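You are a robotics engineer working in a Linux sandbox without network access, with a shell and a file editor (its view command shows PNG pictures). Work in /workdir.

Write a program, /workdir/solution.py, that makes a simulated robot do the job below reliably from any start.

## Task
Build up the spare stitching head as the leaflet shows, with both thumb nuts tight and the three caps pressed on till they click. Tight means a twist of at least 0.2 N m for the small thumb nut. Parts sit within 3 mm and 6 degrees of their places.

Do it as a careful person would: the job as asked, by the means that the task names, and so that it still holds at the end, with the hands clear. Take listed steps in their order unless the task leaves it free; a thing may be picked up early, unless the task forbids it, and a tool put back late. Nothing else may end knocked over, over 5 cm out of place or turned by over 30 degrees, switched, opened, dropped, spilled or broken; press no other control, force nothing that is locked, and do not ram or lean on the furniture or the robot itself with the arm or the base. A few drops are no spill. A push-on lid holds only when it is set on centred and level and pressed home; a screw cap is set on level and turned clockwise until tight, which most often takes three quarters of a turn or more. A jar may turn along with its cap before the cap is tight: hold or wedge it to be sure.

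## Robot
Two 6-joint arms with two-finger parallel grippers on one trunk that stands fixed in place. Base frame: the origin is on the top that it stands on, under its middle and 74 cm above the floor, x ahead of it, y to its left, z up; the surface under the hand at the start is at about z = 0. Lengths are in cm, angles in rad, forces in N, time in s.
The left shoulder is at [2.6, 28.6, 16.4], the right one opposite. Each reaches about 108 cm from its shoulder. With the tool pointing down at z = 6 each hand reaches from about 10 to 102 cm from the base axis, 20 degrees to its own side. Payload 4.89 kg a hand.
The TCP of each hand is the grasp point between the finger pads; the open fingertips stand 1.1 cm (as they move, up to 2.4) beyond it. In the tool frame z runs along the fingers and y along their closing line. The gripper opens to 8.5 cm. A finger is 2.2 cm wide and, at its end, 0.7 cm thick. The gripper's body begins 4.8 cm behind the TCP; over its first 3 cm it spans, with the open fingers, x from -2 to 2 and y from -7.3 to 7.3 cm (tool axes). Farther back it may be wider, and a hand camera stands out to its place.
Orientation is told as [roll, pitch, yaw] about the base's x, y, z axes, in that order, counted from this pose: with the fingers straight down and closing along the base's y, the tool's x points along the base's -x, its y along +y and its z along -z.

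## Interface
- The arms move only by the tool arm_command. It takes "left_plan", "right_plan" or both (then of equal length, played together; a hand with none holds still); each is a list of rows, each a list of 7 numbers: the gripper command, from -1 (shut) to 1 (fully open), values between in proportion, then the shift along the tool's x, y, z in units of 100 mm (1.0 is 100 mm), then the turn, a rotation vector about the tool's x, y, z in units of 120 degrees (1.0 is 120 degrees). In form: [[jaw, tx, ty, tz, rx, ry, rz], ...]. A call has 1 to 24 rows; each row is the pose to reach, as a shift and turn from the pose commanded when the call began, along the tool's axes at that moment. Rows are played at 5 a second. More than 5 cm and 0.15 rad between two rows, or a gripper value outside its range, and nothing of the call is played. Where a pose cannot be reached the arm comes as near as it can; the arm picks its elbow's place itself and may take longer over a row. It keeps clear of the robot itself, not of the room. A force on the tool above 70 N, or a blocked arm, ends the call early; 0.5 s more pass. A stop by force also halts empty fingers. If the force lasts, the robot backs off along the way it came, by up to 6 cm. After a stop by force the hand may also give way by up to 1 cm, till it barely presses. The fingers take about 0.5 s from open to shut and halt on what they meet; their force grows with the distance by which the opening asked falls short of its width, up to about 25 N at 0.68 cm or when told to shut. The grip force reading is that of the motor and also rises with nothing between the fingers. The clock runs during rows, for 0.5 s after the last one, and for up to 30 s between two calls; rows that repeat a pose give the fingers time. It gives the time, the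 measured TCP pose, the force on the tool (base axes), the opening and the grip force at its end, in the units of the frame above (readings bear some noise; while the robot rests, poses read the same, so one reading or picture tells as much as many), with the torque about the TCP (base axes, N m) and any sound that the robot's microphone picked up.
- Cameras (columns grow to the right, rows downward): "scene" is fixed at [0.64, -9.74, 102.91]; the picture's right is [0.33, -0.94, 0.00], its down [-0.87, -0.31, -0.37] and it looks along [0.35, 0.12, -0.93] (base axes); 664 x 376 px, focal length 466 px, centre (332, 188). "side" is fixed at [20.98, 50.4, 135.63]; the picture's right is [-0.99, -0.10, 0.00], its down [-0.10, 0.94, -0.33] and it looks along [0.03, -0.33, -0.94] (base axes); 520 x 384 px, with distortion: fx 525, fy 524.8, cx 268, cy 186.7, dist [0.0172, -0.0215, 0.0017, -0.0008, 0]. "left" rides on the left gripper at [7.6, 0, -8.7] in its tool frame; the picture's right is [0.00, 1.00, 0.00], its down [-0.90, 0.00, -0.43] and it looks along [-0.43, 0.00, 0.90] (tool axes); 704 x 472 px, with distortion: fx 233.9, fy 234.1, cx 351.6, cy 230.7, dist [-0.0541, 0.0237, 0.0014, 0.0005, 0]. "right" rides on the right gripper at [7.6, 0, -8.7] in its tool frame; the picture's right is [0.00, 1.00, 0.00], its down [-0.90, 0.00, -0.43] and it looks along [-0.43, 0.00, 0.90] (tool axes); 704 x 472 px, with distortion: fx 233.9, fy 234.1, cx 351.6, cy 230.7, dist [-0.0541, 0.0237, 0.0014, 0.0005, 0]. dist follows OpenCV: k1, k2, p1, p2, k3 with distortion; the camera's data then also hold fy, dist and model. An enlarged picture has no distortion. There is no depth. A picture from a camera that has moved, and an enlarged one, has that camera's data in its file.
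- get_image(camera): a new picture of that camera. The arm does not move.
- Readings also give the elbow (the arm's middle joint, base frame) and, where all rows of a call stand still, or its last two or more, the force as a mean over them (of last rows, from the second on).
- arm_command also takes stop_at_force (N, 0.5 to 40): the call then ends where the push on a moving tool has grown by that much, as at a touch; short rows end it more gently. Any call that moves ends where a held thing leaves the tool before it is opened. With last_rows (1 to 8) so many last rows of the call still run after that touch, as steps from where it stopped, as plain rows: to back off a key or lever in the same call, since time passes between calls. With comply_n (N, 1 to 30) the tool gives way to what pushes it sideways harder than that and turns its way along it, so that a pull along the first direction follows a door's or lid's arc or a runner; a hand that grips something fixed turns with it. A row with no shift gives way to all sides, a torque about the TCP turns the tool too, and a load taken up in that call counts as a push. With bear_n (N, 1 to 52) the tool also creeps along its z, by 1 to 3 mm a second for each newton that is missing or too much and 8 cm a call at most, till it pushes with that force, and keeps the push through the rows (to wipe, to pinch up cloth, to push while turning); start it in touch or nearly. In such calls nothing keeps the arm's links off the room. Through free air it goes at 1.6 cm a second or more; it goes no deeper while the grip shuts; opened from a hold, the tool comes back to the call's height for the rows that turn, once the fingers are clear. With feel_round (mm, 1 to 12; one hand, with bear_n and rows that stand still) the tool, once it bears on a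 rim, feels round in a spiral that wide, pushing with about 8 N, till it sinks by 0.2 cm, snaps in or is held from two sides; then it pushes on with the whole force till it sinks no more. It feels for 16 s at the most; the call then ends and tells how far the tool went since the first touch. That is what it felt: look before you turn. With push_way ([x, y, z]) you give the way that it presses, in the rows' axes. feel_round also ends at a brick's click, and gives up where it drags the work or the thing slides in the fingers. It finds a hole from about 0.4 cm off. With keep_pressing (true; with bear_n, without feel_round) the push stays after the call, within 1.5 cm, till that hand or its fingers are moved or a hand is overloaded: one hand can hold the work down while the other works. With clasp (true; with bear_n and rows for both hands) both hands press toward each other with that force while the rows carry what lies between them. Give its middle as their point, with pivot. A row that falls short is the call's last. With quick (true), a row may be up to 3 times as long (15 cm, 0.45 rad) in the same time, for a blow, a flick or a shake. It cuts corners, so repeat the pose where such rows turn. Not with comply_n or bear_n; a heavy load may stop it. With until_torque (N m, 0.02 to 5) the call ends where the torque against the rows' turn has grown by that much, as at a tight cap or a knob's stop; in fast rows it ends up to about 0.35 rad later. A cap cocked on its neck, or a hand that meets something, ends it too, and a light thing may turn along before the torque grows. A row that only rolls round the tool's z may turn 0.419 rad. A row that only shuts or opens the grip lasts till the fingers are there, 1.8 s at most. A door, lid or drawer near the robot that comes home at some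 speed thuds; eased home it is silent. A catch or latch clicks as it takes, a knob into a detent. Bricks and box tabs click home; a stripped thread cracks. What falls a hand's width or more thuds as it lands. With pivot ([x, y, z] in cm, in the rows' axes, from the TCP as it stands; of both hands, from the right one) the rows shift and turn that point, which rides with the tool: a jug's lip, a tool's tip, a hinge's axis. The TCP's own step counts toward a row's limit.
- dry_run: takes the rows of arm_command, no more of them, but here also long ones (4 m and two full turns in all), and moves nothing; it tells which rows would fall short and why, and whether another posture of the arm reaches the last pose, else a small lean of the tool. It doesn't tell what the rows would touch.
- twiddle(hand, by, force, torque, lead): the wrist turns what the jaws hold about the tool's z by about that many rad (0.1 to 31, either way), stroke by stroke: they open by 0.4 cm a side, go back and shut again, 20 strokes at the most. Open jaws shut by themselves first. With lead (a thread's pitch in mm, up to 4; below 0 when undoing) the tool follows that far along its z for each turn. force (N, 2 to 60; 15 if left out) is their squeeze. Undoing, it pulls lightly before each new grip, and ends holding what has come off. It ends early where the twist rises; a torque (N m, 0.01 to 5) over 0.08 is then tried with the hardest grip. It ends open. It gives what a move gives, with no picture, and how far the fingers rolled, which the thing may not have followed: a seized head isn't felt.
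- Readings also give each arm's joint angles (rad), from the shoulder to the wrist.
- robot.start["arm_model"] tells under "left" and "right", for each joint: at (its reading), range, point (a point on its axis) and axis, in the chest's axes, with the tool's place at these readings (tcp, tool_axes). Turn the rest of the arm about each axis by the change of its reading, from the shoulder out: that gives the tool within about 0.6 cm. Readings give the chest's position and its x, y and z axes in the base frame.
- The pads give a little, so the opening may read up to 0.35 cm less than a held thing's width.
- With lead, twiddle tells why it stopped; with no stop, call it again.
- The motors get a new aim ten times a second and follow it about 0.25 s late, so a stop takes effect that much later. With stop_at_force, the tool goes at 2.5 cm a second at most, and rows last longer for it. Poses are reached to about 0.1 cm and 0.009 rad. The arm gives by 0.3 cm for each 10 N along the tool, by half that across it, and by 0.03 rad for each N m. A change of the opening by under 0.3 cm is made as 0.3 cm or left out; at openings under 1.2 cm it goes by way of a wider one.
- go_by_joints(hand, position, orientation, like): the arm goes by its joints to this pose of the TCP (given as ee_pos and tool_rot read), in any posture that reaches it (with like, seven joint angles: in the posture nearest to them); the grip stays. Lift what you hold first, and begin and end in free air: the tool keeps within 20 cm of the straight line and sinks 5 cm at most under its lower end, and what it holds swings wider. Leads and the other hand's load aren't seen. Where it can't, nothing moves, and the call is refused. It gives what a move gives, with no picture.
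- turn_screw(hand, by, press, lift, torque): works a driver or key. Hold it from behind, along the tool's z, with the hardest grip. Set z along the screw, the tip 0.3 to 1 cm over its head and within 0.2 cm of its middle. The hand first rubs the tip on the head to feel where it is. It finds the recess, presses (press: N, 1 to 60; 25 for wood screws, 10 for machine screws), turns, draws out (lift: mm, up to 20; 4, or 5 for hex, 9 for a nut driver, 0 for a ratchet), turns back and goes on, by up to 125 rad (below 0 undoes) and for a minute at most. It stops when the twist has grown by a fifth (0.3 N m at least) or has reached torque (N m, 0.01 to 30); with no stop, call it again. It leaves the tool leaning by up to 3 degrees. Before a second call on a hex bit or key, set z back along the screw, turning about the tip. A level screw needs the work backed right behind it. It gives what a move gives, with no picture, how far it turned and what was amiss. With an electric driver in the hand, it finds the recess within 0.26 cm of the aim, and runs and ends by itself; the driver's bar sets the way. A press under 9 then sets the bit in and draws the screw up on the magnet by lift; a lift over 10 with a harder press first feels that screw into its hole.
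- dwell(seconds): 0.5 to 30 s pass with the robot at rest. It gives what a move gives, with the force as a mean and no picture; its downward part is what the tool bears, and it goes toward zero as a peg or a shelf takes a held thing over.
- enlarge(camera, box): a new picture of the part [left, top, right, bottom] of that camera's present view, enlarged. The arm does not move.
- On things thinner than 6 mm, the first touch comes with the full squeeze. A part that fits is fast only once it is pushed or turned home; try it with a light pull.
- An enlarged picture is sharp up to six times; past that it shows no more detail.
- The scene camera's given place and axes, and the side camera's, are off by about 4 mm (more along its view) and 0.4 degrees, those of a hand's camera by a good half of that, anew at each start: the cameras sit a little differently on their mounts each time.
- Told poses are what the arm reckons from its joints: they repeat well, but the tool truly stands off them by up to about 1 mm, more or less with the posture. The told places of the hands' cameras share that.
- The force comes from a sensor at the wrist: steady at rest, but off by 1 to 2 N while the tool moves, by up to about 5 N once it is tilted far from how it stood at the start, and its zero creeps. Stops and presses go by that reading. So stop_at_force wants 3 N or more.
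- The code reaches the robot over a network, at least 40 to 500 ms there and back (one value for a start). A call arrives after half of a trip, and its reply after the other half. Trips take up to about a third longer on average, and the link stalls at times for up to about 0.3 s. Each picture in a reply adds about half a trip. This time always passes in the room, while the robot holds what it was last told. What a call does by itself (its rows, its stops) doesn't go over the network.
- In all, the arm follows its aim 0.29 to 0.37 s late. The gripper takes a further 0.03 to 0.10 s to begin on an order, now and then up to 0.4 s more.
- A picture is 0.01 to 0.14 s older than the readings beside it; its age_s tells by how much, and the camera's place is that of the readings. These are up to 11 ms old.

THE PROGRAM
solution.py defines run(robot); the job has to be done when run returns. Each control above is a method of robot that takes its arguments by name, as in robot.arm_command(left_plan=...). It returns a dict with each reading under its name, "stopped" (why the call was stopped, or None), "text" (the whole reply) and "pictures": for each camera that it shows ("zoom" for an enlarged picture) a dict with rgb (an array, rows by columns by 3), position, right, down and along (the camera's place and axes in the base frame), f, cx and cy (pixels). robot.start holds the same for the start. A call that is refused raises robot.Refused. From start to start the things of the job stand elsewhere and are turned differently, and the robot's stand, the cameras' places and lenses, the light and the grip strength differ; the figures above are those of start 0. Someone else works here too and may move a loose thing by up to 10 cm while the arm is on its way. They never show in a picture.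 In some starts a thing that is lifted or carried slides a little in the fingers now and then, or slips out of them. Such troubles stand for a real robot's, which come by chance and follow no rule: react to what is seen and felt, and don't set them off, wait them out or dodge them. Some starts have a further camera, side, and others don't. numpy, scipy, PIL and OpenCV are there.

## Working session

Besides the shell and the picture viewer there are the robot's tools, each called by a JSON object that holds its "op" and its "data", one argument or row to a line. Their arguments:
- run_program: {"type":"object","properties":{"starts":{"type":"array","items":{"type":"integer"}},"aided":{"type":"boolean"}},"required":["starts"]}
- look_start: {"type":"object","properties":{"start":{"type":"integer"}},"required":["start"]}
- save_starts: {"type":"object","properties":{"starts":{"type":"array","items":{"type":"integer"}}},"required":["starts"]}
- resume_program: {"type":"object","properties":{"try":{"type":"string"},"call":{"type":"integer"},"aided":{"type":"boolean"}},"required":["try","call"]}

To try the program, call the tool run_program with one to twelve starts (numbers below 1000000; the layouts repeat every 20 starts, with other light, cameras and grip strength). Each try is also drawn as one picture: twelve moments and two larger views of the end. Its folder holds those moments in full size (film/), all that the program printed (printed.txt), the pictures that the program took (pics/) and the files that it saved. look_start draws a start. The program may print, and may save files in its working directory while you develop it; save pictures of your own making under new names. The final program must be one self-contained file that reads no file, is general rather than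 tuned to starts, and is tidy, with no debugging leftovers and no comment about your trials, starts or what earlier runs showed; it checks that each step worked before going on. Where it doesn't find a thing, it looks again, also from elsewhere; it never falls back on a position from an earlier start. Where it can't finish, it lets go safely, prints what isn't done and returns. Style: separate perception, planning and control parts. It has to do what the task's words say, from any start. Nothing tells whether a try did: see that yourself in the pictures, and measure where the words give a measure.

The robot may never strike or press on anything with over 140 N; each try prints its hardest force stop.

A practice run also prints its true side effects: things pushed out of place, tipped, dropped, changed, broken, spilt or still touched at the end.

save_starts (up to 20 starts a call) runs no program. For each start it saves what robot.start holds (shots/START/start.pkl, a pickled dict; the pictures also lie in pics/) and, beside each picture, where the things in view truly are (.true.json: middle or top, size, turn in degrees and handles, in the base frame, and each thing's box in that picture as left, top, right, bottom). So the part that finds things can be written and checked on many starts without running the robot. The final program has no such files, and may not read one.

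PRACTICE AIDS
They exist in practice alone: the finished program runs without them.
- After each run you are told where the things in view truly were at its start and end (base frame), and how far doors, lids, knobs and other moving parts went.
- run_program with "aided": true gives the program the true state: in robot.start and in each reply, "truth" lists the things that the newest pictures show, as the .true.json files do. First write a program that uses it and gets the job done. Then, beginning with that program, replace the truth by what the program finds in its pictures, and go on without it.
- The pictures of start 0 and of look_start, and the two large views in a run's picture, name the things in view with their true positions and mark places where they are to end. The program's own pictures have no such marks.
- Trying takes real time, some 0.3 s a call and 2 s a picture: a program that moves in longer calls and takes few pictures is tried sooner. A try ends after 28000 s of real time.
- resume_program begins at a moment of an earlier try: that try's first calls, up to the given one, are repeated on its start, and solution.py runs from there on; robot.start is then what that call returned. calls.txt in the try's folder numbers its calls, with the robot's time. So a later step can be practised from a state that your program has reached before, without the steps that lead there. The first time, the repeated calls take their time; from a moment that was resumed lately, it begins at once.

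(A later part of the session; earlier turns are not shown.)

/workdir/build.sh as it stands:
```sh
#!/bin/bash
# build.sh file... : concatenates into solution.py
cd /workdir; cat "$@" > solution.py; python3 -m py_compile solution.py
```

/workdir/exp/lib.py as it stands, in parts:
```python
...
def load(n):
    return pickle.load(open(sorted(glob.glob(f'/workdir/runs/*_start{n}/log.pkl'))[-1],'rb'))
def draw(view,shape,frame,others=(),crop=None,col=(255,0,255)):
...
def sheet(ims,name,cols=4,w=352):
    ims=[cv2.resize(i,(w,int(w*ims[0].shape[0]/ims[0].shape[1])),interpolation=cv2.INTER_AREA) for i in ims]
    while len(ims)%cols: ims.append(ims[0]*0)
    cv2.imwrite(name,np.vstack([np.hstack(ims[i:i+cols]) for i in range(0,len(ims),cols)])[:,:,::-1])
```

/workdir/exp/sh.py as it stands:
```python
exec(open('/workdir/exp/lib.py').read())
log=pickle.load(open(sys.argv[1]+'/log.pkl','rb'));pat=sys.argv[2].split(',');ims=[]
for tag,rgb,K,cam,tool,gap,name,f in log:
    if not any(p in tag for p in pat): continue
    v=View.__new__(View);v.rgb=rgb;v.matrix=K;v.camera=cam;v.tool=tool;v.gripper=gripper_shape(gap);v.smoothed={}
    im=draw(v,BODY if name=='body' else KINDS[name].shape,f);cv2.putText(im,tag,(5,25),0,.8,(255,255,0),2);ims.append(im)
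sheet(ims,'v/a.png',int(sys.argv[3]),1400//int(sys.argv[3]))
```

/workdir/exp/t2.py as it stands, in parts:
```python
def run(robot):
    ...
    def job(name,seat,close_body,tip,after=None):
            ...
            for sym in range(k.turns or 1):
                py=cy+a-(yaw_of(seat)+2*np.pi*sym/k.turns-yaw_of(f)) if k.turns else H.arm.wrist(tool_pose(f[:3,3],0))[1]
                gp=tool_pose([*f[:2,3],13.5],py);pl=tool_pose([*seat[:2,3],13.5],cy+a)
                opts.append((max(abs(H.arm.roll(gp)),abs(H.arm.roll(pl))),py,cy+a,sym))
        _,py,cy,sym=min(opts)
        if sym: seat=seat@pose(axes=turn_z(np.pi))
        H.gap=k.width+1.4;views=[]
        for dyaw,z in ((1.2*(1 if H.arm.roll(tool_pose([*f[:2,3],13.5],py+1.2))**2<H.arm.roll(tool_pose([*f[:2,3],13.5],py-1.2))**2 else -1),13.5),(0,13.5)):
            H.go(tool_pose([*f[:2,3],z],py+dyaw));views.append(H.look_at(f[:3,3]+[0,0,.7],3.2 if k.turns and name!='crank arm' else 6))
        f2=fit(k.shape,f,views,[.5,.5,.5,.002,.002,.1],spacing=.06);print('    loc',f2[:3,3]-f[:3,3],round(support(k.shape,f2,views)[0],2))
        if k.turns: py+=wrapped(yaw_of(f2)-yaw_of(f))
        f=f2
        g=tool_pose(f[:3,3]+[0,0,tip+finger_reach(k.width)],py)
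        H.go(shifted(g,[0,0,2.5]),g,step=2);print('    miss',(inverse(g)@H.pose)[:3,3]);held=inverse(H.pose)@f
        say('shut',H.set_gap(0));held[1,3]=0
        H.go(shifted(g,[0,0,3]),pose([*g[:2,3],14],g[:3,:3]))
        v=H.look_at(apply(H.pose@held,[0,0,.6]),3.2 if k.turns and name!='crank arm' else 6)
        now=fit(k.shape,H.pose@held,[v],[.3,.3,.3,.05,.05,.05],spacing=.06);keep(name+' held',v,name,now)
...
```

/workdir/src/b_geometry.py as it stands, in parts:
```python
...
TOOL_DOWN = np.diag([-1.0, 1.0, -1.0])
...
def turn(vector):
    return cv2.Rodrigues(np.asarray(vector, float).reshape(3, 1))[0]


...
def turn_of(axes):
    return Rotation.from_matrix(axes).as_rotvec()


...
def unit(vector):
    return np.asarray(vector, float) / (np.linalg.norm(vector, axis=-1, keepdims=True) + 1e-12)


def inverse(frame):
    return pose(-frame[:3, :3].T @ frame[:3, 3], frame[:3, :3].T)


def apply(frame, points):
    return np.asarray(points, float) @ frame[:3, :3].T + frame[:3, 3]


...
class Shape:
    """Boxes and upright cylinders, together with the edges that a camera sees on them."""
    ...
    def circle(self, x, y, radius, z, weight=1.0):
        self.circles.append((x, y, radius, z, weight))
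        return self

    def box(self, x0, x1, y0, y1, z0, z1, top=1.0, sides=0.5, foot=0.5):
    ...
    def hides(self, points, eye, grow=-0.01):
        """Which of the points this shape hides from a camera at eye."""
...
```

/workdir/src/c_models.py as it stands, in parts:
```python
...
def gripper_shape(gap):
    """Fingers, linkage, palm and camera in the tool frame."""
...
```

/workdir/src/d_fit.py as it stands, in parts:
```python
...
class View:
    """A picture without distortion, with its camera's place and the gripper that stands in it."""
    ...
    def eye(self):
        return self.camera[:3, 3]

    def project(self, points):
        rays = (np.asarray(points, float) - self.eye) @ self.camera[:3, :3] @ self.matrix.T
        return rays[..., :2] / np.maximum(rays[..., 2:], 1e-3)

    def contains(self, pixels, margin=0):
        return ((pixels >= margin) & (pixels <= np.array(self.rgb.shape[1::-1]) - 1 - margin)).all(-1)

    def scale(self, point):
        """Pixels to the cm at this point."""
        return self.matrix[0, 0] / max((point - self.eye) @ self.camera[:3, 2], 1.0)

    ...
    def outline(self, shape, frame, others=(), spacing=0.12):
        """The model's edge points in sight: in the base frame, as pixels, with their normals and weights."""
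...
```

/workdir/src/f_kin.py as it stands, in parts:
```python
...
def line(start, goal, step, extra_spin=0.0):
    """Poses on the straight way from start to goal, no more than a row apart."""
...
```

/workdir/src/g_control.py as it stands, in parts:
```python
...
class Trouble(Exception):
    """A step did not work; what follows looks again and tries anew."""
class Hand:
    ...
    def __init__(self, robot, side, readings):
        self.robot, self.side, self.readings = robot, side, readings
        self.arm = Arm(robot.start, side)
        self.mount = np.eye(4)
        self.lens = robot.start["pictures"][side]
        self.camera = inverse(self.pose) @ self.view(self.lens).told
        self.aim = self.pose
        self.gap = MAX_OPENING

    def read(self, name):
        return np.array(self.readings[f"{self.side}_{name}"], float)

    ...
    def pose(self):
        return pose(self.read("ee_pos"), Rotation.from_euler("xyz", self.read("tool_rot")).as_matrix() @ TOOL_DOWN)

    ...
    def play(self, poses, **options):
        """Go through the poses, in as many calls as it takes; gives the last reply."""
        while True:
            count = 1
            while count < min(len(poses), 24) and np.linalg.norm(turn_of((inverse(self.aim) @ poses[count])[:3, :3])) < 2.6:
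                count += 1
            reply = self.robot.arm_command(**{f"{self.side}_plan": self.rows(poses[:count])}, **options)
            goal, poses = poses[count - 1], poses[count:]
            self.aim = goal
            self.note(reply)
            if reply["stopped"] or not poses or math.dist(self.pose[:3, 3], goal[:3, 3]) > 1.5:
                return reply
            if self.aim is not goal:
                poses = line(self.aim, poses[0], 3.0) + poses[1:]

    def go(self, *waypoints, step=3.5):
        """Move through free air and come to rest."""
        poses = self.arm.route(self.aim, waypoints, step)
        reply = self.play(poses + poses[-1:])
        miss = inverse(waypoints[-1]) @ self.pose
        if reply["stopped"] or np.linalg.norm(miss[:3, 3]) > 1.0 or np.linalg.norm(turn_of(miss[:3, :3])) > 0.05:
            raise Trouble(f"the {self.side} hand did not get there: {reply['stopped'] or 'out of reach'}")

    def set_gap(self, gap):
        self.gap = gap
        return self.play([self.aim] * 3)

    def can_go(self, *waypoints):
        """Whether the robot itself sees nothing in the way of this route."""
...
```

{"op": "run_program", "data": {
  "starts": [127],
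  "aided": true
}}

```text
start 127: the program crashed; ended at 202 s after 102 calls; force stops 0; side effects: none; picture: runs/013_start127/film.png
truly, at the start (base frame, cm): stitching head body middle [32.1, 3.0, 5.0], turned -90.0 degrees; black bender bar middle [44.1, 26.8, 1.9], turned -4.0 degrees; blue driver bar middle [42.5, 36.9, 2.7], turned -84.0 degrees; yellow crank arm middle [43.2, -12.7, 2.6], turned 67.0 degrees; bronze drive link middle [27.1, 30.0, 2.3], turned -90.0 degrees; steel feed roller middle [49.0, -8.1, 1.9], turned -170.0 degrees; steel feed roller middle [34.5, -24.5, 1.9], turned 174.0 degrees; white wire roller middle [44.8, -2.7, 1.8], turned -37.0 degrees; white wire roller middle [40.4, -28.3, 1.8], turned 21.0 degrees; white wire roller middle [44.8, -33.5, 1.8], turned -172.0 degrees; green face plate middle [33.6, 30.0, 2.3], turned -90.0 degrees; wire swivel middle [44.4, 19.2, 2.4], turned -162.0 degrees; red crank cap middle [52.2, -18.5, 1.8], turned 170.0 degrees; black roller cap middle [5.1, -21.4, 0.6], turned 75.0 degrees; small thumb nut middle [44.1, -23.9, 1.9], turned 145.0 degrees; black roller cap middle [19.8, -20.2, 0.8], turned -90.0 degrees
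truly, at the end (base frame, cm): stitching head body middle [32.1, 3.0, 5.0], turned -90.0 degrees; black bender bar middle [32.1, 12.0, 4.9], turned 90.0 degrees; blue driver bar middle [32.0, 12.0, 6.1], turned -90.0 degrees; yellow crank arm middle [32.9, 2.4, 6.6], turned -87.0 degrees; bronze drive link middle [32.9, 5.2, 6.8], turned -72.0 degrees; steel feed roller middle [49.0, -8.1, 1.9], turned -170.0 degrees; steel feed roller middle [34.5, -24.5, 1.9], turned 174.0 degrees; white wire roller middle [44.8, -2.7, 1.8], turned -37.0 degrees; white wire roller middle [40.4, -28.3, 1.8], turned 21.0 degrees; white wire roller middle [44.8, -33.5, 1.8], turned -172.0 degrees; green face plate middle [33.6, 30.0, 2.3], turned -90.0 degrees; wire swivel middle [44.4, 19.2, 2.4], turned -162.0 degrees; red crank cap middle [33.8, 2.4, 7.9], turned -113.0 degrees; black roller cap middle [5.1, -21.4, 0.6], turned 75.0 degrees; small thumb nut middle [44.1, -23.9, 1.9], turned 145.0 degrees; black roller cap middle [19.8, -20.2, 0.8], turned -90.0 degrees
0.046  0.034]
    shut  F [ 0.  -0.3  0.5] op 1.8 | []
    held [0.02  0.    2.486] [ 0.059 -0.049 -0.088] [0.13  0.595 0.213] 0.84
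    body [-0.011 -0.013  0.032] 0.86
    miss [0.022 0.07  2.77 ]
    down stopped in row 23 (right hand): the force on the tool change F [ 0.  -0.3  1. ] op 1.8 | []
    left [ 0.012  0.06  -0.06 ]
    end [-2.261  0.845  4.893] 0.98
crank cap
    loc [ 0.099  0.002 -0.019] 0.77
    miss [-0.055 -0.034  0.008]
    shut  F [-0.1  0.2  0.1] op 1.48 | []
    held [0.068 0.    2.668] [ 0.116  0.025 -0.083] [-2.078  3.213  0.013] 0.8
    body [-0.004 -0.041  0.007] 0.84
    miss [-0.003 -0.021  2.803]
    down stopped in row 18 (right hand): the force on the tool change F [0.2 0.1 1.2] op 1.48 | []
    left [0.047 0.009 0.803]
    feel stopped in row 3 (right hand): it sank and bears again, or i F [2.1 0.1 0.9] op 1.48 | []
    left [-0.123  0.259  0.153] ['time: 189.3', "right joints allow a turn about the tool's z of: [3.84, -2.094]", 'the right tool went since the first touch: [-0.19, 0.22, 0.04]', 'stopped in row 3 (right hand): it sank and bears again, or is held from two sides; the commanded pose is now the measured one']
    push  F [ 2.1 -0.6 10.4] op 1.48 | []
    left [-0.083  0.239  0.123] ['time: 192.2', "right joints allow a turn about the tool's z of: [3.84, -2.094]"]
    still  F [ 1.7 -0.3 10.6] op 1.48 | []
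    left [-0.083  0.239  0.123]
    push  F [ 1.8 -3.2 26. ] op 1.48 | ['heard: snap']
    left [ 0.017  0.229 -0.047] ['time: 196.4', "right joints allow a turn about the tool's z of: [3.84, -2.094]", 'heard: snap']
    still  F [ 1.6 -3.1 25.9] op 1.48 | []
    left [ 0.027  0.229 -0.057]
Traceback (most recent call last):
  File "solution.py", line 704, in run
    job('crank cap',S(.7,1.7,6.0),np.pi/2,.25,push)
    ~~~^^^^^^^^^^^^^^^^^^^^^^^^^^^^^^^^^^^^^^^^^^^^
  File "solution.py", line 689, in job
    H.gap=k.width+.8;H.play([H.aim]*3);H.go(shifted(H.aim,[0,0,3]),pose([*g[:2,3],13.5],g[:3,:3]))
                                       ~~~~^^^^^^^^^^^^^^^^^^^^^^^^^^^^^^^^^^^^^^^^^^^^^^^^^^^^^^^
  File "solution.py", line 607, in go
    raise Trouble(f"the {self.side} hand did not get there: {reply['stopped'] or 'out of reach'}")
<run_path>.Trouble: the right hand did not get there: out of reach
```

```bash
cd /workdir && grep -v '^$' runs/013_start127/printed.txt | cut -c1-520 | grep -v '^    \(miss\|shut\|body\)'; python3 exp/sh.py runs/013_start127 nut,swivel,plate 4
```

```text
cal [np.float64(0.85), np.float64(0.82), np.float64(0.85), np.float64(0.86)]
bender bar
    loc [ 0.056  0.009 -0.029] 0.73
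    held [-0.077  0.     2.989] [0.115 0.019 0.112] [-0.243 -0.063 -0.081] 0.92
    down stopped in row 20 (right hand): the force on the tool change F [ 0.2 -0.2 -2.2] op 3.2 | []
    left [-0.02  -0.024  0.589]
    feel stopped in row 3 (right hand): it sank and bears again, or i F [ 0.2  0.1 -2.3] op 3.2 | []
    left [-0.06  -0.054 -0.041] ['time: 57.4', "right joints allow a turn about the tool's z of: [3.665, -2.269]", 'the right tool went since the first touch: [-0.08, -0.06, -0.59]', 'stopped in row 3 (right hand): it sank and bears again, or is held from two sides; the commanded pose is now the measured one']
    end [-9.026  0.121  3.311] 0.91
crank arm
    loc [ 0.064 -0.007  0.042] 0.75
    held [-0.056  0.     2.638] [0.036 0.012 0.042] [ 0.049  2.437 -0.552] 0.8
    down stopped in row 16 (right hand): the force on the tool change F [-0.3 -0.9 -0.8] op 2.2 | []
    left [-0.039  0.004  1.016]
    feel stopped in row 3 (right hand): it sank and bears again, or i F [-0.4 -1.   0.1] op 2.2 | []
    left [-0.119  0.054  0.036] ['time: 98.3', "right joints allow a turn about the tool's z of: [2.269, -3.84]", 'the right tool went since the first touch: [-0.09, 0.02, -0.01]', 'stopped in row 3 (right hand): it sank and bears again, or is held from two sides; the commanded pose is now the measured one']
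    end [0.633 0.683 4.02 ] 0.94
driver bar
    loc [ 0.094  0.055 -0.075] 0.83
    held [0.044 0.    3.415] [ 0.444 -0.047  0.073] [-0.168  5.961  0.039] 0.75
    down stopped in row 18 (right hand): the force on the tool change F [-0.2 -0.1 -1.6] op 1.4 | []
    left [0.017 0.022 0.869]
    feel stopped in row 3 (right hand): it sank and bears again, or i F [ 0.6 -0.1 -1.2] op 1.4 | []
    left [-0.153 -0.088 -0.121] ['time: 128.2', "right joints allow a turn about the tool's z of: [3.665, -2.269]", 'the right tool went since the first touch: [-0.16, -0.12, -0.96]', 'stopped in row 3 (right hand): it sank and bears again, or is held from two sides; the commanded pose is now the measured one']
    end [-9.006 -0.009  3.377] 0.93
drive link
    loc [ 0.084  0.023 -0.066] 0.9
    held [0.02  0.    2.486] [ 0.059 -0.049 -0.088] [0.13  0.595 0.213] 0.84
    down stopped in row 23 (right hand): the force on the tool change F [ 0.  -0.3  1. ] op 1.8 | []
    left [ 0.012  0.06  -0.06 ]
    end [-2.261  0.845  4.893] 0.98
crank cap
    loc [ 0.099  0.002 -0.019] 0.77
    held [0.068 0.    2.668] [ 0.116  0.025 -0.083] [-2.078  3.213  0.013] 0.8
    down stopped in row 18 (right hand): the force on the tool change F [0.2 0.1 1.2] op 1.48 | []
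    left [0.047 0.009 0.803]
    feel stopped in row 3 (right hand): it sank and bears again, or i F [2.1 0.1 0.9] op 1.48 | []
    left [-0.123  0.259  0.153] ['time: 189.3', "right joints allow a turn about the tool's z of: [3.84, -2.094]", 'the right tool went since the first touch: [-0.19, 0.22, 0.04]', 'stopped in row 3 (right hand): it sank and bears again, or is held from two sides; the commanded pose is now the measured one']
    push  F [ 2.1 -0.6 10.4] op 1.48 | []
    left [-0.083  0.239  0.123] ['time: 192.2', "right joints allow a turn about the tool's z of: [3.84, -2.094]"]
    still  F [ 1.7 -0.3 10.6] op 1.48 | []
    left [-0.083  0.239  0.123]
    push  F [ 1.8 -3.2 26. ] op 1.48 | ['heard: snap']
    left [ 0.017  0.229 -0.047] ['time: 196.4', "right joints allow a turn about the tool's z of: [3.84, -2.094]", 'heard: snap']
    still  F [ 1.6 -3.1 25.9] op 1.48 | []
    left [ 0.027  0.229 -0.057]
Traceback (most recent call last):
  File "solution.py", line 704, in run
    job('crank cap',S(.7,1.7,6.0),np.pi/2,.25,push)
    ~~~^^^^^^^^^^^^^^^^^^^^^^^^^^^^^^^^^^^^^^^^^^^^
  File "solution.py", line 689, in job
    H.gap=k.width+.8;H.play([H.aim]*3);H.go(shifted(H.aim,[0,0,3]),pose([*g[:2,3],13.5],g[:3,:3]))
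                                       ~~~~^^^^^^^^^^^^^^^^^^^^^^^^^^^^^^^^^^^^^^^^^^^^^^^^^^^^^^^
  File "solution.py", line 607, in go
    raise Trouble(f"the {self.side} hand did not get there: {reply['stopped'] or 'out of reach'}")
<run_path>.Trouble: the right hand did not get there: out of reachTraceback (most recent call last):
  File "/workdir/exp/sh.py", line 7, in <module>
    sheet(ims,'v/a.png',int(sys.argv[3]),1400//int(sys.argv[3]))
    ~~~~~^^^^^^^^^^^^^^^^^^^^^^^^^^^^^^^^^^^^^^^^^^^^^^^^^^^^^^^
  File "<string>", line 18, in sheet
    return _nx.concatenate(arrs, 0, dtype=dtype, casting=casting)
           ~~~~~~~~~~~~~~~^^^^^^^^^^^^^^^^^^^^^^^^^^^^^^^^^^^^^^^
ValueError: need at least one array to concatenate
```

View /workdir/v/a.png

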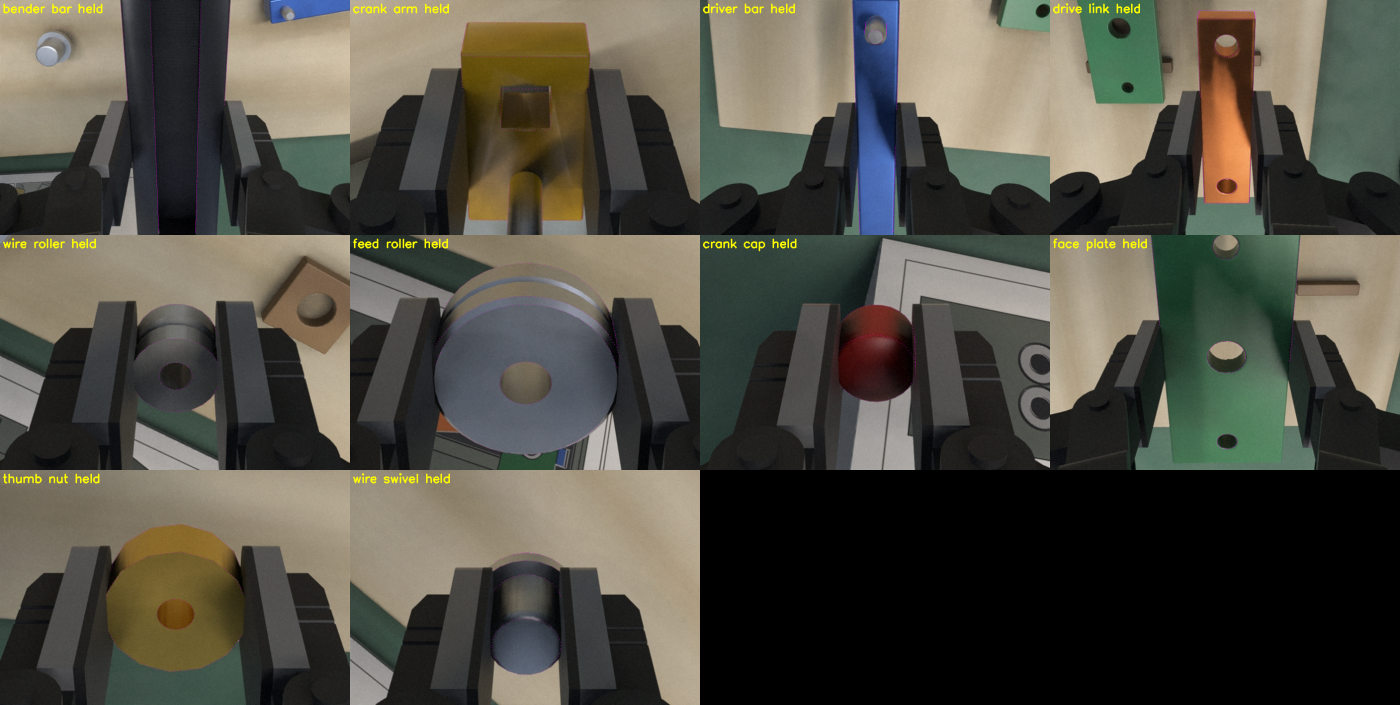

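```bash
cd /workdir && python3 - <<'E'
s=open('src/g_control.py').read()
old=s[s.index("    def go(self"):s.index("    def set_gap")]
new='''    def go(self, *waypoints, step=3.5):
        """Move through free air and come to rest."""
        for route in (waypoints, waypoints[-1:]):
            poses = self.arm.route(self.aim, route, step)
            reply = self.play(poses + poses[-1:])
            miss = inverse(waypoints[-1]) @ self.pose
            far, turned = np.linalg.norm(miss[:3, 3]), np.linalg.norm(turn_of(miss[:3, :3]))
            if far < 0.25 and turned < 0.01 or reply["stopped"] or far > 2.5:
                break
        if reply["stopped"] or far > 0.6 or turned > 0.03:
            raise Trouble(f"the {self.side} hand did not get there: {reply['stopped'] or 'out of reach'}")

'''
s=s.replace(old,new)
s=s.replace('''> 0.02:
            self.aim = self.pose
''','''> 0.02:
            self.aim = self.pose
        else:
            self.aim = self.aim @ pose(0.3 * lag[:3, 3], turn(0.3 * turn_of(lag[:3, :3])))
''').replace('''            if self.aim is not goal:
                poses = line(self.aim, poses[0], 3.0) + poses[1:]
''','''            poses = line(self.aim, poses[0], 4.0) + poses[1:]
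''')
open('src/g_control.py','w').write(s)
s=open('exp/t2.py').read()
s=s.replace("    job('crank cap',S(.7,1.7,6.0),np.pi/2,.25,push)\n","")
s=s.replace("3.2 if k.turns and name!='crank arm' else 6)\n        now","2.2 if k.turns and name!='crank arm' else 5)\n        now")
open('exp/t2.py','w').write(s)
E
./build.sh src/{a_head,b_geometry,c_models,d_fit,f_kin,g_control}.py exp/t2.py
```

```text
(no output)
```

{"op": "run_program", "data": {
  "starts": [147],
  "aided": true
}}

```text
start 147: the program ran to its end; ended at 420 s after 150 calls; force stops 0; side effects: none; picture: runs/014_start147/film.png
truly, at the start (base frame, cm): stitching head body middle [32.1, 3.0, 5.0], turned -90.0 degrees; black bender bar middle [44.1, 26.8, 1.9], turned -4.0 degrees; blue driver bar middle [42.5, 36.9, 2.7], turned -84.0 degrees; yellow crank arm middle [43.2, -12.7, 2.6], turned 67.0 degrees; bronze drive link middle [27.1, 30.0, 2.3], turned -90.0 degrees; steel feed roller middle [49.0, -8.1, 1.9], turned -170.0 degrees; steel feed roller middle [34.5, -24.5, 1.9], turned 174.0 degrees; white wire roller middle [44.8, -2.7, 1.8], turned -37.0 degrees; white wire roller middle [40.4, -28.3, 1.8], turned 21.0 degrees; white wire roller middle [44.8, -33.5, 1.8], turned -172.0 degrees; green face plate middle [33.6, 30.0, 2.3], turned -90.0 degrees; wire swivel middle [44.4, 19.2, 2.4], turned -162.0 degrees; red crank cap middle [52.2, -18.5, 1.8], turned 170.0 degrees; black roller cap middle [5.1, -21.4, 0.6], turned 75.0 degrees; small thumb nut middle [44.1, -23.9, 1.9], turned 145.0 degrees; black roller cap middle [19.8, -20.2, 0.8], turned -90.0 degrees
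truly, at the end (base frame, cm): stitching head body middle [32.1, 3.0, 5.0], turned -90.0 degrees; black bender bar middle [32.1, 12.0, 4.9], turned 90.0 degrees; blue driver bar middle [32.0, 12.0, 6.1], turned -90.0 degrees; yellow crank arm middle [32.8, 2.3, 6.6], turned -90.0 degrees; bronze drive link middle [32.9, 5.1, 6.8], turned -73.0 degrees; steel feed roller middle [49.0, -8.1, 1.9], turned -170.0 degrees; steel feed roller middle [34.5, -24.5, 1.9], turned 174.0 degrees; white wire roller middle [44.8, -2.7, 1.8], turned -37.0 degrees; white wire roller middle [40.4, -28.3, 1.8], turned 21.0 degrees; white wire roller middle [44.8, -33.5, 1.8], turned -172.0 degrees; green face plate middle [32.0, 14.0, 6.9], turned 180.0 degrees; wire swivel middle [32.1, 14.0, 7.7], turned 151.0 degrees; red crank cap middle [52.2, -18.5, 1.8], turned 170.0 degrees; black roller cap middle [5.1, -21.4, 0.6], turned 75.0 degrees; small thumb nut middle [36.1, 14.0, 8.0], turned 118.0 degrees; black roller cap middle [19.8, -20.2, 0.8], turned -90.0 degrees
```

```bash
cd /workdir && grep -v '^$' runs/014_start147/printed.txt | cut -c1-420 | grep -v '^    \(miss\|shut\|body\)' | sed -e "s/\"right joints allow[^\"]*\",\?//; s/'stopped in row 3.*//; s/stopped in row.*F \[/F [/"; python3 exp/sh.py runs/014_start147 nut,swivel,plate 4
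```

```text
cal [np.float64(0.83), np.float64(0.78), np.float64(0.83), np.float64(0.84)]
bender bar
    loc [-0.028 -0.044 -0.031] 0.71
    held [0.023 0.    2.951] [-0.089 -0.046  0.094] [ 0.382 -0.093 -0.01 ] 0.89
    down F [ 0.7  0.  -1.3] op 3.2 | []
    left [0.016 0.005 0.548]
    feel F [ 0.5 -0.2 -1.1] op 3.2 | []
    left [ 0.056 -0.045 -0.012] ['time: 62.9',  'the right tool went since the first touch: [0.02, -0.06, -0.51]', 
    end [-9.012  0.055  3.268] 0.79
crank arm
    loc [-0.022 -0.023  0.004] 0.87
    held [0.009 0.    2.566] [-0.014  0.036  0.042] [-0.236  2.178 -0.219] 0.72
    down F [0.7 0.2 0.8] op 2.2 | []
    left [ 0.079 -0.035 -0.001]
    end [0.765 0.657 4.054] 0.92
driver bar
    loc [-0.005  0.02  -0.018] 0.81
    held [0.031 0.    3.388] [ 0.055  0.05  -0.089] [ 0.04   0.861 -0.509] 0.86
    down F [ 0.9 -0.1 -1.9] op 1.4 | []
    left [-0.061  0.046  0.869]
    feel F [ 0.9  0.5 -1.2] op 1.4 | []
    left [-0.011 -0.104 -0.061] ['time: 124.1',  'the right tool went since the first touch: [0.03, -0.15, -0.91]', 
    end [-8.919  0.075  3.476] 0.92
drive link
    loc [-0.005 -0.021  0.017] 0.93
    held [-0.034  0.     2.533] [-0.015  0.077  0.055] [ 0.095  0.339 -0.212] 0.91
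    down F [ 0.1 -0.1  0.7] op 1.8 | []
    left [ 0.003  0.038 -0.005]
    end [-2.261  0.8    4.951] 0.96
face plate
    loc [-0.017 -0.018  0.008] 0.89
    held [0.008 0.    2.312] [-0.038  0.034  0.021] [-0.475 -0.079  0.06 ] 0.87
    down F [ 0.9  0.  -2. ] op 4.4 | []
    left [-0.029  0.016  0.009]
    end [-10.957  -0.046   5.339] 0.86
thumb nut
    loc [-0.025 -0.037 -0.049] 0.84
    held [0.093 0.    2.789] [-0.066  0.002  0.019] [-0.071 -0.201 -0.001] 0.89
    down F [0.1 0.5 0.7] op 2.52 | []
    left [ 0.018 -0.     0.613]
['time: 269.0', 'fingers rolled: 17.453', 'strokes: 7'] ['stopped', 'text', 'time', 'chest position', 'chest axes', 'fingers rolled', 'strokes', 'truth', 'pictures']
    left [-0.022  0.06   0.243]
['time: 330.4', 'fingers rolled: 15.708', 'strokes: 6'] ['stopped', 'text', 'time', 'chest position', 'chest axes', 'fingers rolled', 'strokes', 'truth', 'pictures']
    left [-0.042 -0.01   0.053]
['time: 365.3', 'fingers rolled: 4.433', 'strokes: 4', 'stopped: the twist at the wrist rose to the torque asked for'] ['stopped', 'text', 'time', 'chest position', 'chest axes', 'fingers rolled', 'strokes', 'truth', 'pictures']
    left [-0.022  0.04   0.003]
T [-0.05 -0.13  0.05] 38.9
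T [0.05 0.19 0.  ] [0.7 0.8 0.7] None [-0.002  0.004  1.17 ] None
T [-0.01 -0.29  0.01] [-0.6 -0.4  0.5] None [0.    0.003 1.124] None
T [-0.08 -0.13  0.13] [-0.6  0.3  1.2] None [0.    0.003 1.093] None
T [0.   0.   0.16] [-0.2 -0.5  1.4] None [0.    0.003 1.051] None
T [ 0.1  -0.08  0.17] [0.1 0.1 0.3] None [0.    0.004 1.009] None
T [-0.05  0.02  0.28] [-0.5  0.2 -0.2] None [0.    0.003 0.969] None
T [-0.04 -0.05  0.28] [-0.1 -0.3  0.9] None [0.002 0.004 0.934] None
T [-0.03 -0.05  0.27] [ 0.5 -0.5  0.8] None [0.002 0.003 0.895] None
T [0.18 0.14 0.2 ] [0.3 0.  0. ] None [0.002 0.003 0.857] None
T [-0.18 -0.13  0.29] [-0.1 -0.1  1.3] None [0.    0.005 0.815] None
T [0.22 0.05 0.37] [0.1 0.2 0.3] None [0.002 0.003 0.777] None
T [-0.1  -0.06  0.45] [ 0.1 -0.5  0.4] None [0.002 0.004 0.74 ] None
T [-0.13 -0.12  0.37] [-0.1 -0.4  0.8] None [0.    0.003 0.696] None
T [0.3  0.11 0.33] [ 0.1 -0.5  1. ] None [0.    0.004 0.66 ] None
    end [-10.983   4.069   6.079] 0.87
wire swivel
    loc [-0.004 -0.021 -0.052] 0.77
    held [-0.012  0.     3.712] [ 0.087  0.048 -0.185] [ 0.151  0.471 -0.   ] 0.87
    down F [ 0.4 -0.1  1.2] op 1.36 | []
    left [-0.006  0.04   0.01 ]
    end [-10.966   0.018   5.355] 0.78
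```

```bash
cd /workdir && cat > exp/d1.py <<'E'
exec(open('/workdir/exp/lib.py').read())
ims=[]
for n in map(int,sys.argv[1:]):
    log,truth=load(n)
    X,Y=np.meshgrid(np.arange(66,-6,-.2),np.arange(66,-54,-.2),indexing='ij');P=np.stack([X,Y,X*0+1.2],-1)
    best=np.full(X.shape,1e9);out=np.zeros((*X.shape,3),np.uint8)
    for tag,s,p,tool,gap in log:
        if tag[0]!='tile': continue
        v=View(p,np.eye(4),tool,gap);px=v.project(P);b=inverse(tool)
        ok=v.contains(px)&~v.gripper.hides(apply(b,P.reshape(-1,3)),apply(b,v.eye),.2).reshape(X.shape)
        d=np.linalg.norm(P-v.eye,axis=-1);t=ok&(d<best-.01);best[t]=d[t]
        out[t]=cv2.remap(v.rgb,px.astype(np.float32),None,cv2.INTER_LINEAR)[t]
    ims.append(out)
sheet(ims,'v/a.png',2,690)
E
python3 exp/d1.py 100 101 104 107 109 116
```

```text
Traceback (most recent call last):
  File "/workdir/exp/d1.py", line 4, in <module>
    log,truth=load(n)
    ^^^^^^^^^
ValueError: too many values to unpack (expected 2)
```

View /workdir/v/a.png

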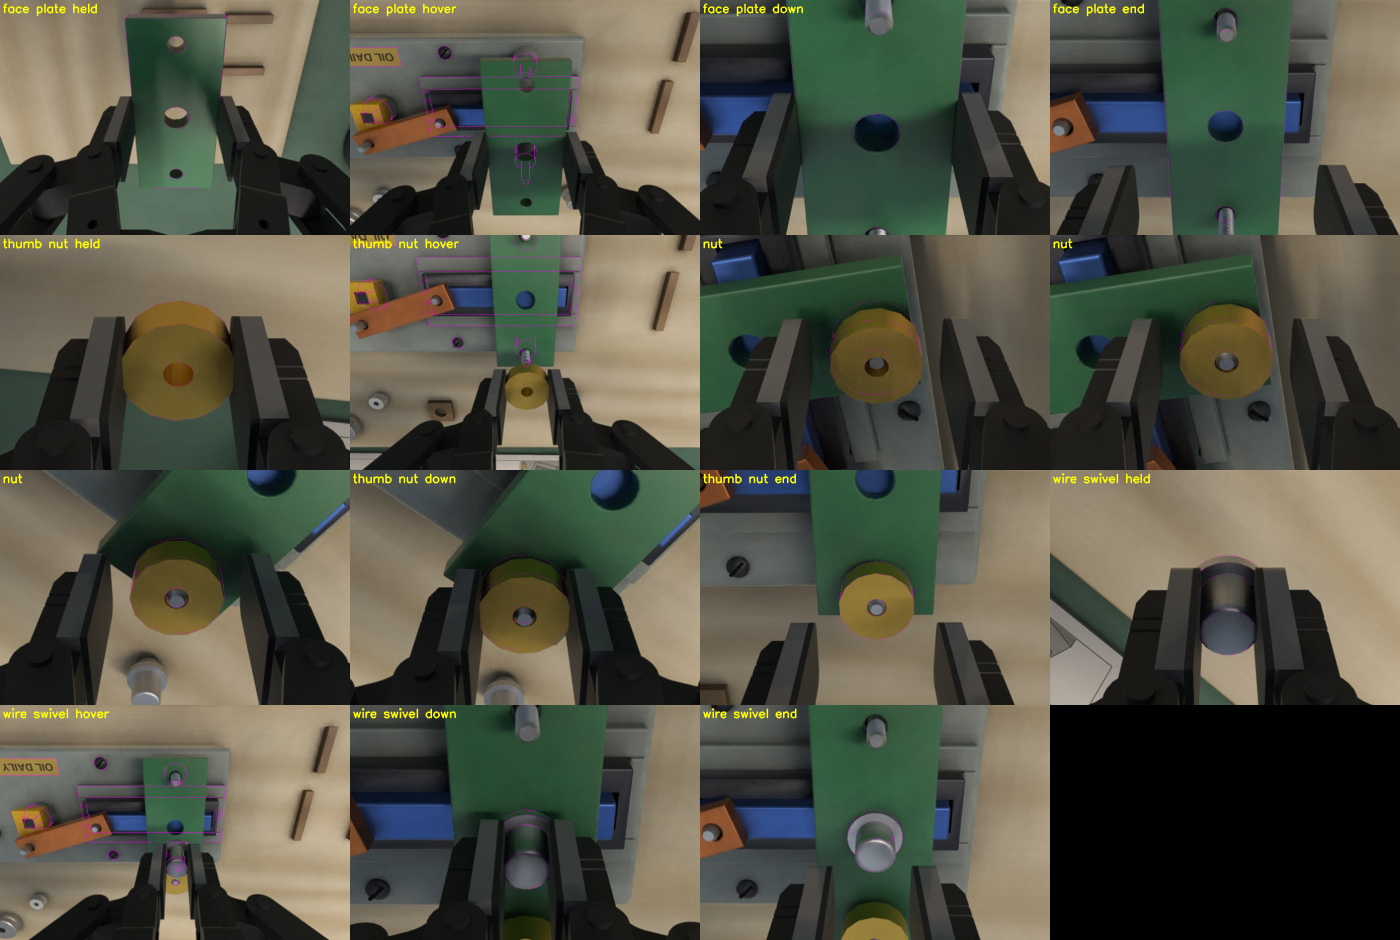

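```bash
cd /workdir && mkdir -p data && for n in 101 107; do cp runs/009_start$n/log.pkl data/$n.pkl; done; for n in 100 104 109 116; do cp runs/010_start$n/log.pkl data/$n.pkl; done; sed -i "s#sorted(glob.glob(f'/workdir/runs/\*_start{n}/log.pkl'))\[-1\]#f'/workdir/data/{n}.pkl'#" exp/lib.py && python3 exp/d1.py 100 101 104 107 109 116
```

```text
(no output)
```

View /workdir/v/a.png

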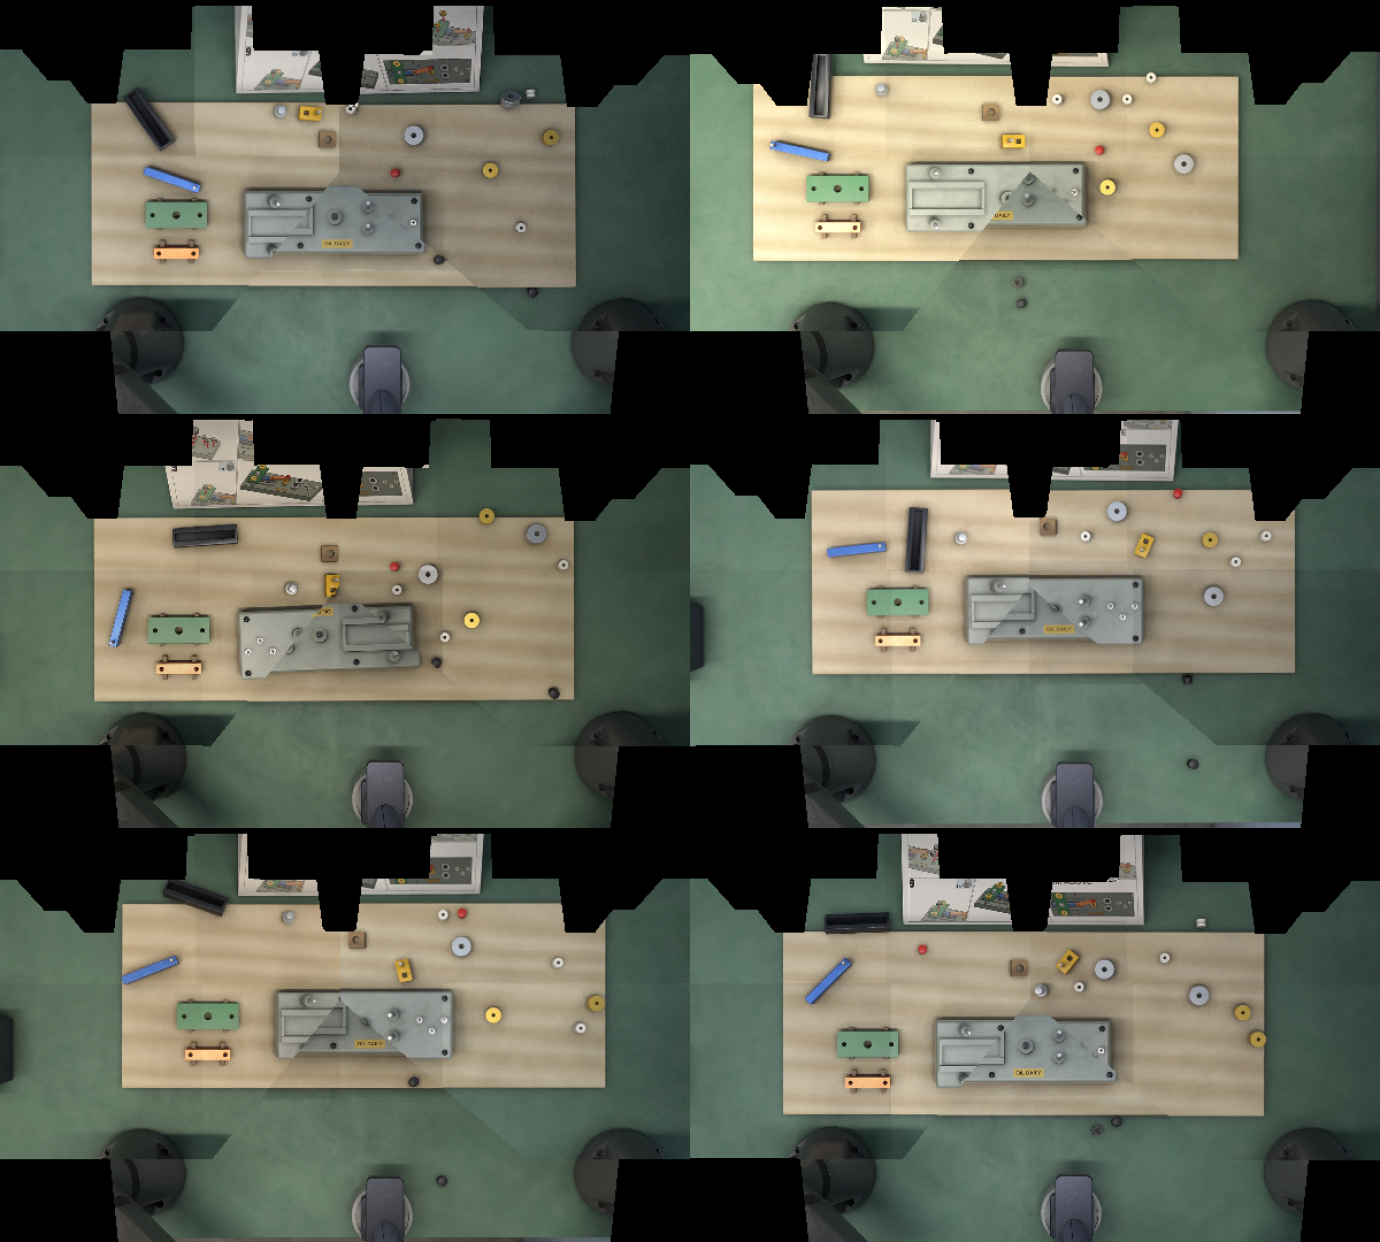

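```bash
cd /workdir && cat > exp/g1.py <<'E'
exec(open('/workdir/exp/lib.py').read())
ims=[]
cam=Shape().box(4,10.2,-2.4,2.4,-12.5,-7.3)
for n in range(20):
    st=pickle.load(open(f'shots/{n}/start.pkl','rb'))
    for side in ('left','right'):
        tool=pose(st[side+'_ee_pos'],Rotation.from_euler('xyz',st[side+'_tool_rot']).as_matrix()@TOOL_DOWN)
        for c in st['pictures']:
            if c==side: continue
            v=View(st['pictures'][c],np.eye(4),pose([0,0,-500]),8.5)
            P=apply(tool,[4,0,-8]);px=v.project(P)
            d=unit(P-v.eye)
            if v.contains(px,25) and (P-v.eye)@v.camera[:3,2]>5:
                s=v.scale(P)
                k=40/s
                M=np.array([[k,0,175-k*px[0]],[0,k,175-k*px[1]]])*[[.5],[.5]]+[[0,0,87.5],[0,0,87.5]]
                im=cv2.warpAffine(v.rgb,M,(350,350),flags=cv2.INTER_CUBIC)
                for sh,col in ((cam,(255,0,255)),(gripper_shape(8.5),(255,255,0))):
                    for p in v.outline(sh,tool,(),.3)[1]: cv2.circle(im,tuple(int(x) for x in M@[*p,1]),0,col,-1)
                ims.append((s*np.hypot(d[0],d[1]),im))
ims.sort(key=lambda a:-a[0]);print(len(ims))
sheet([i for s,i in ims[:8]],'v/a.png',4,350)
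E
python3 exp/g1.py
```

```text
46
```

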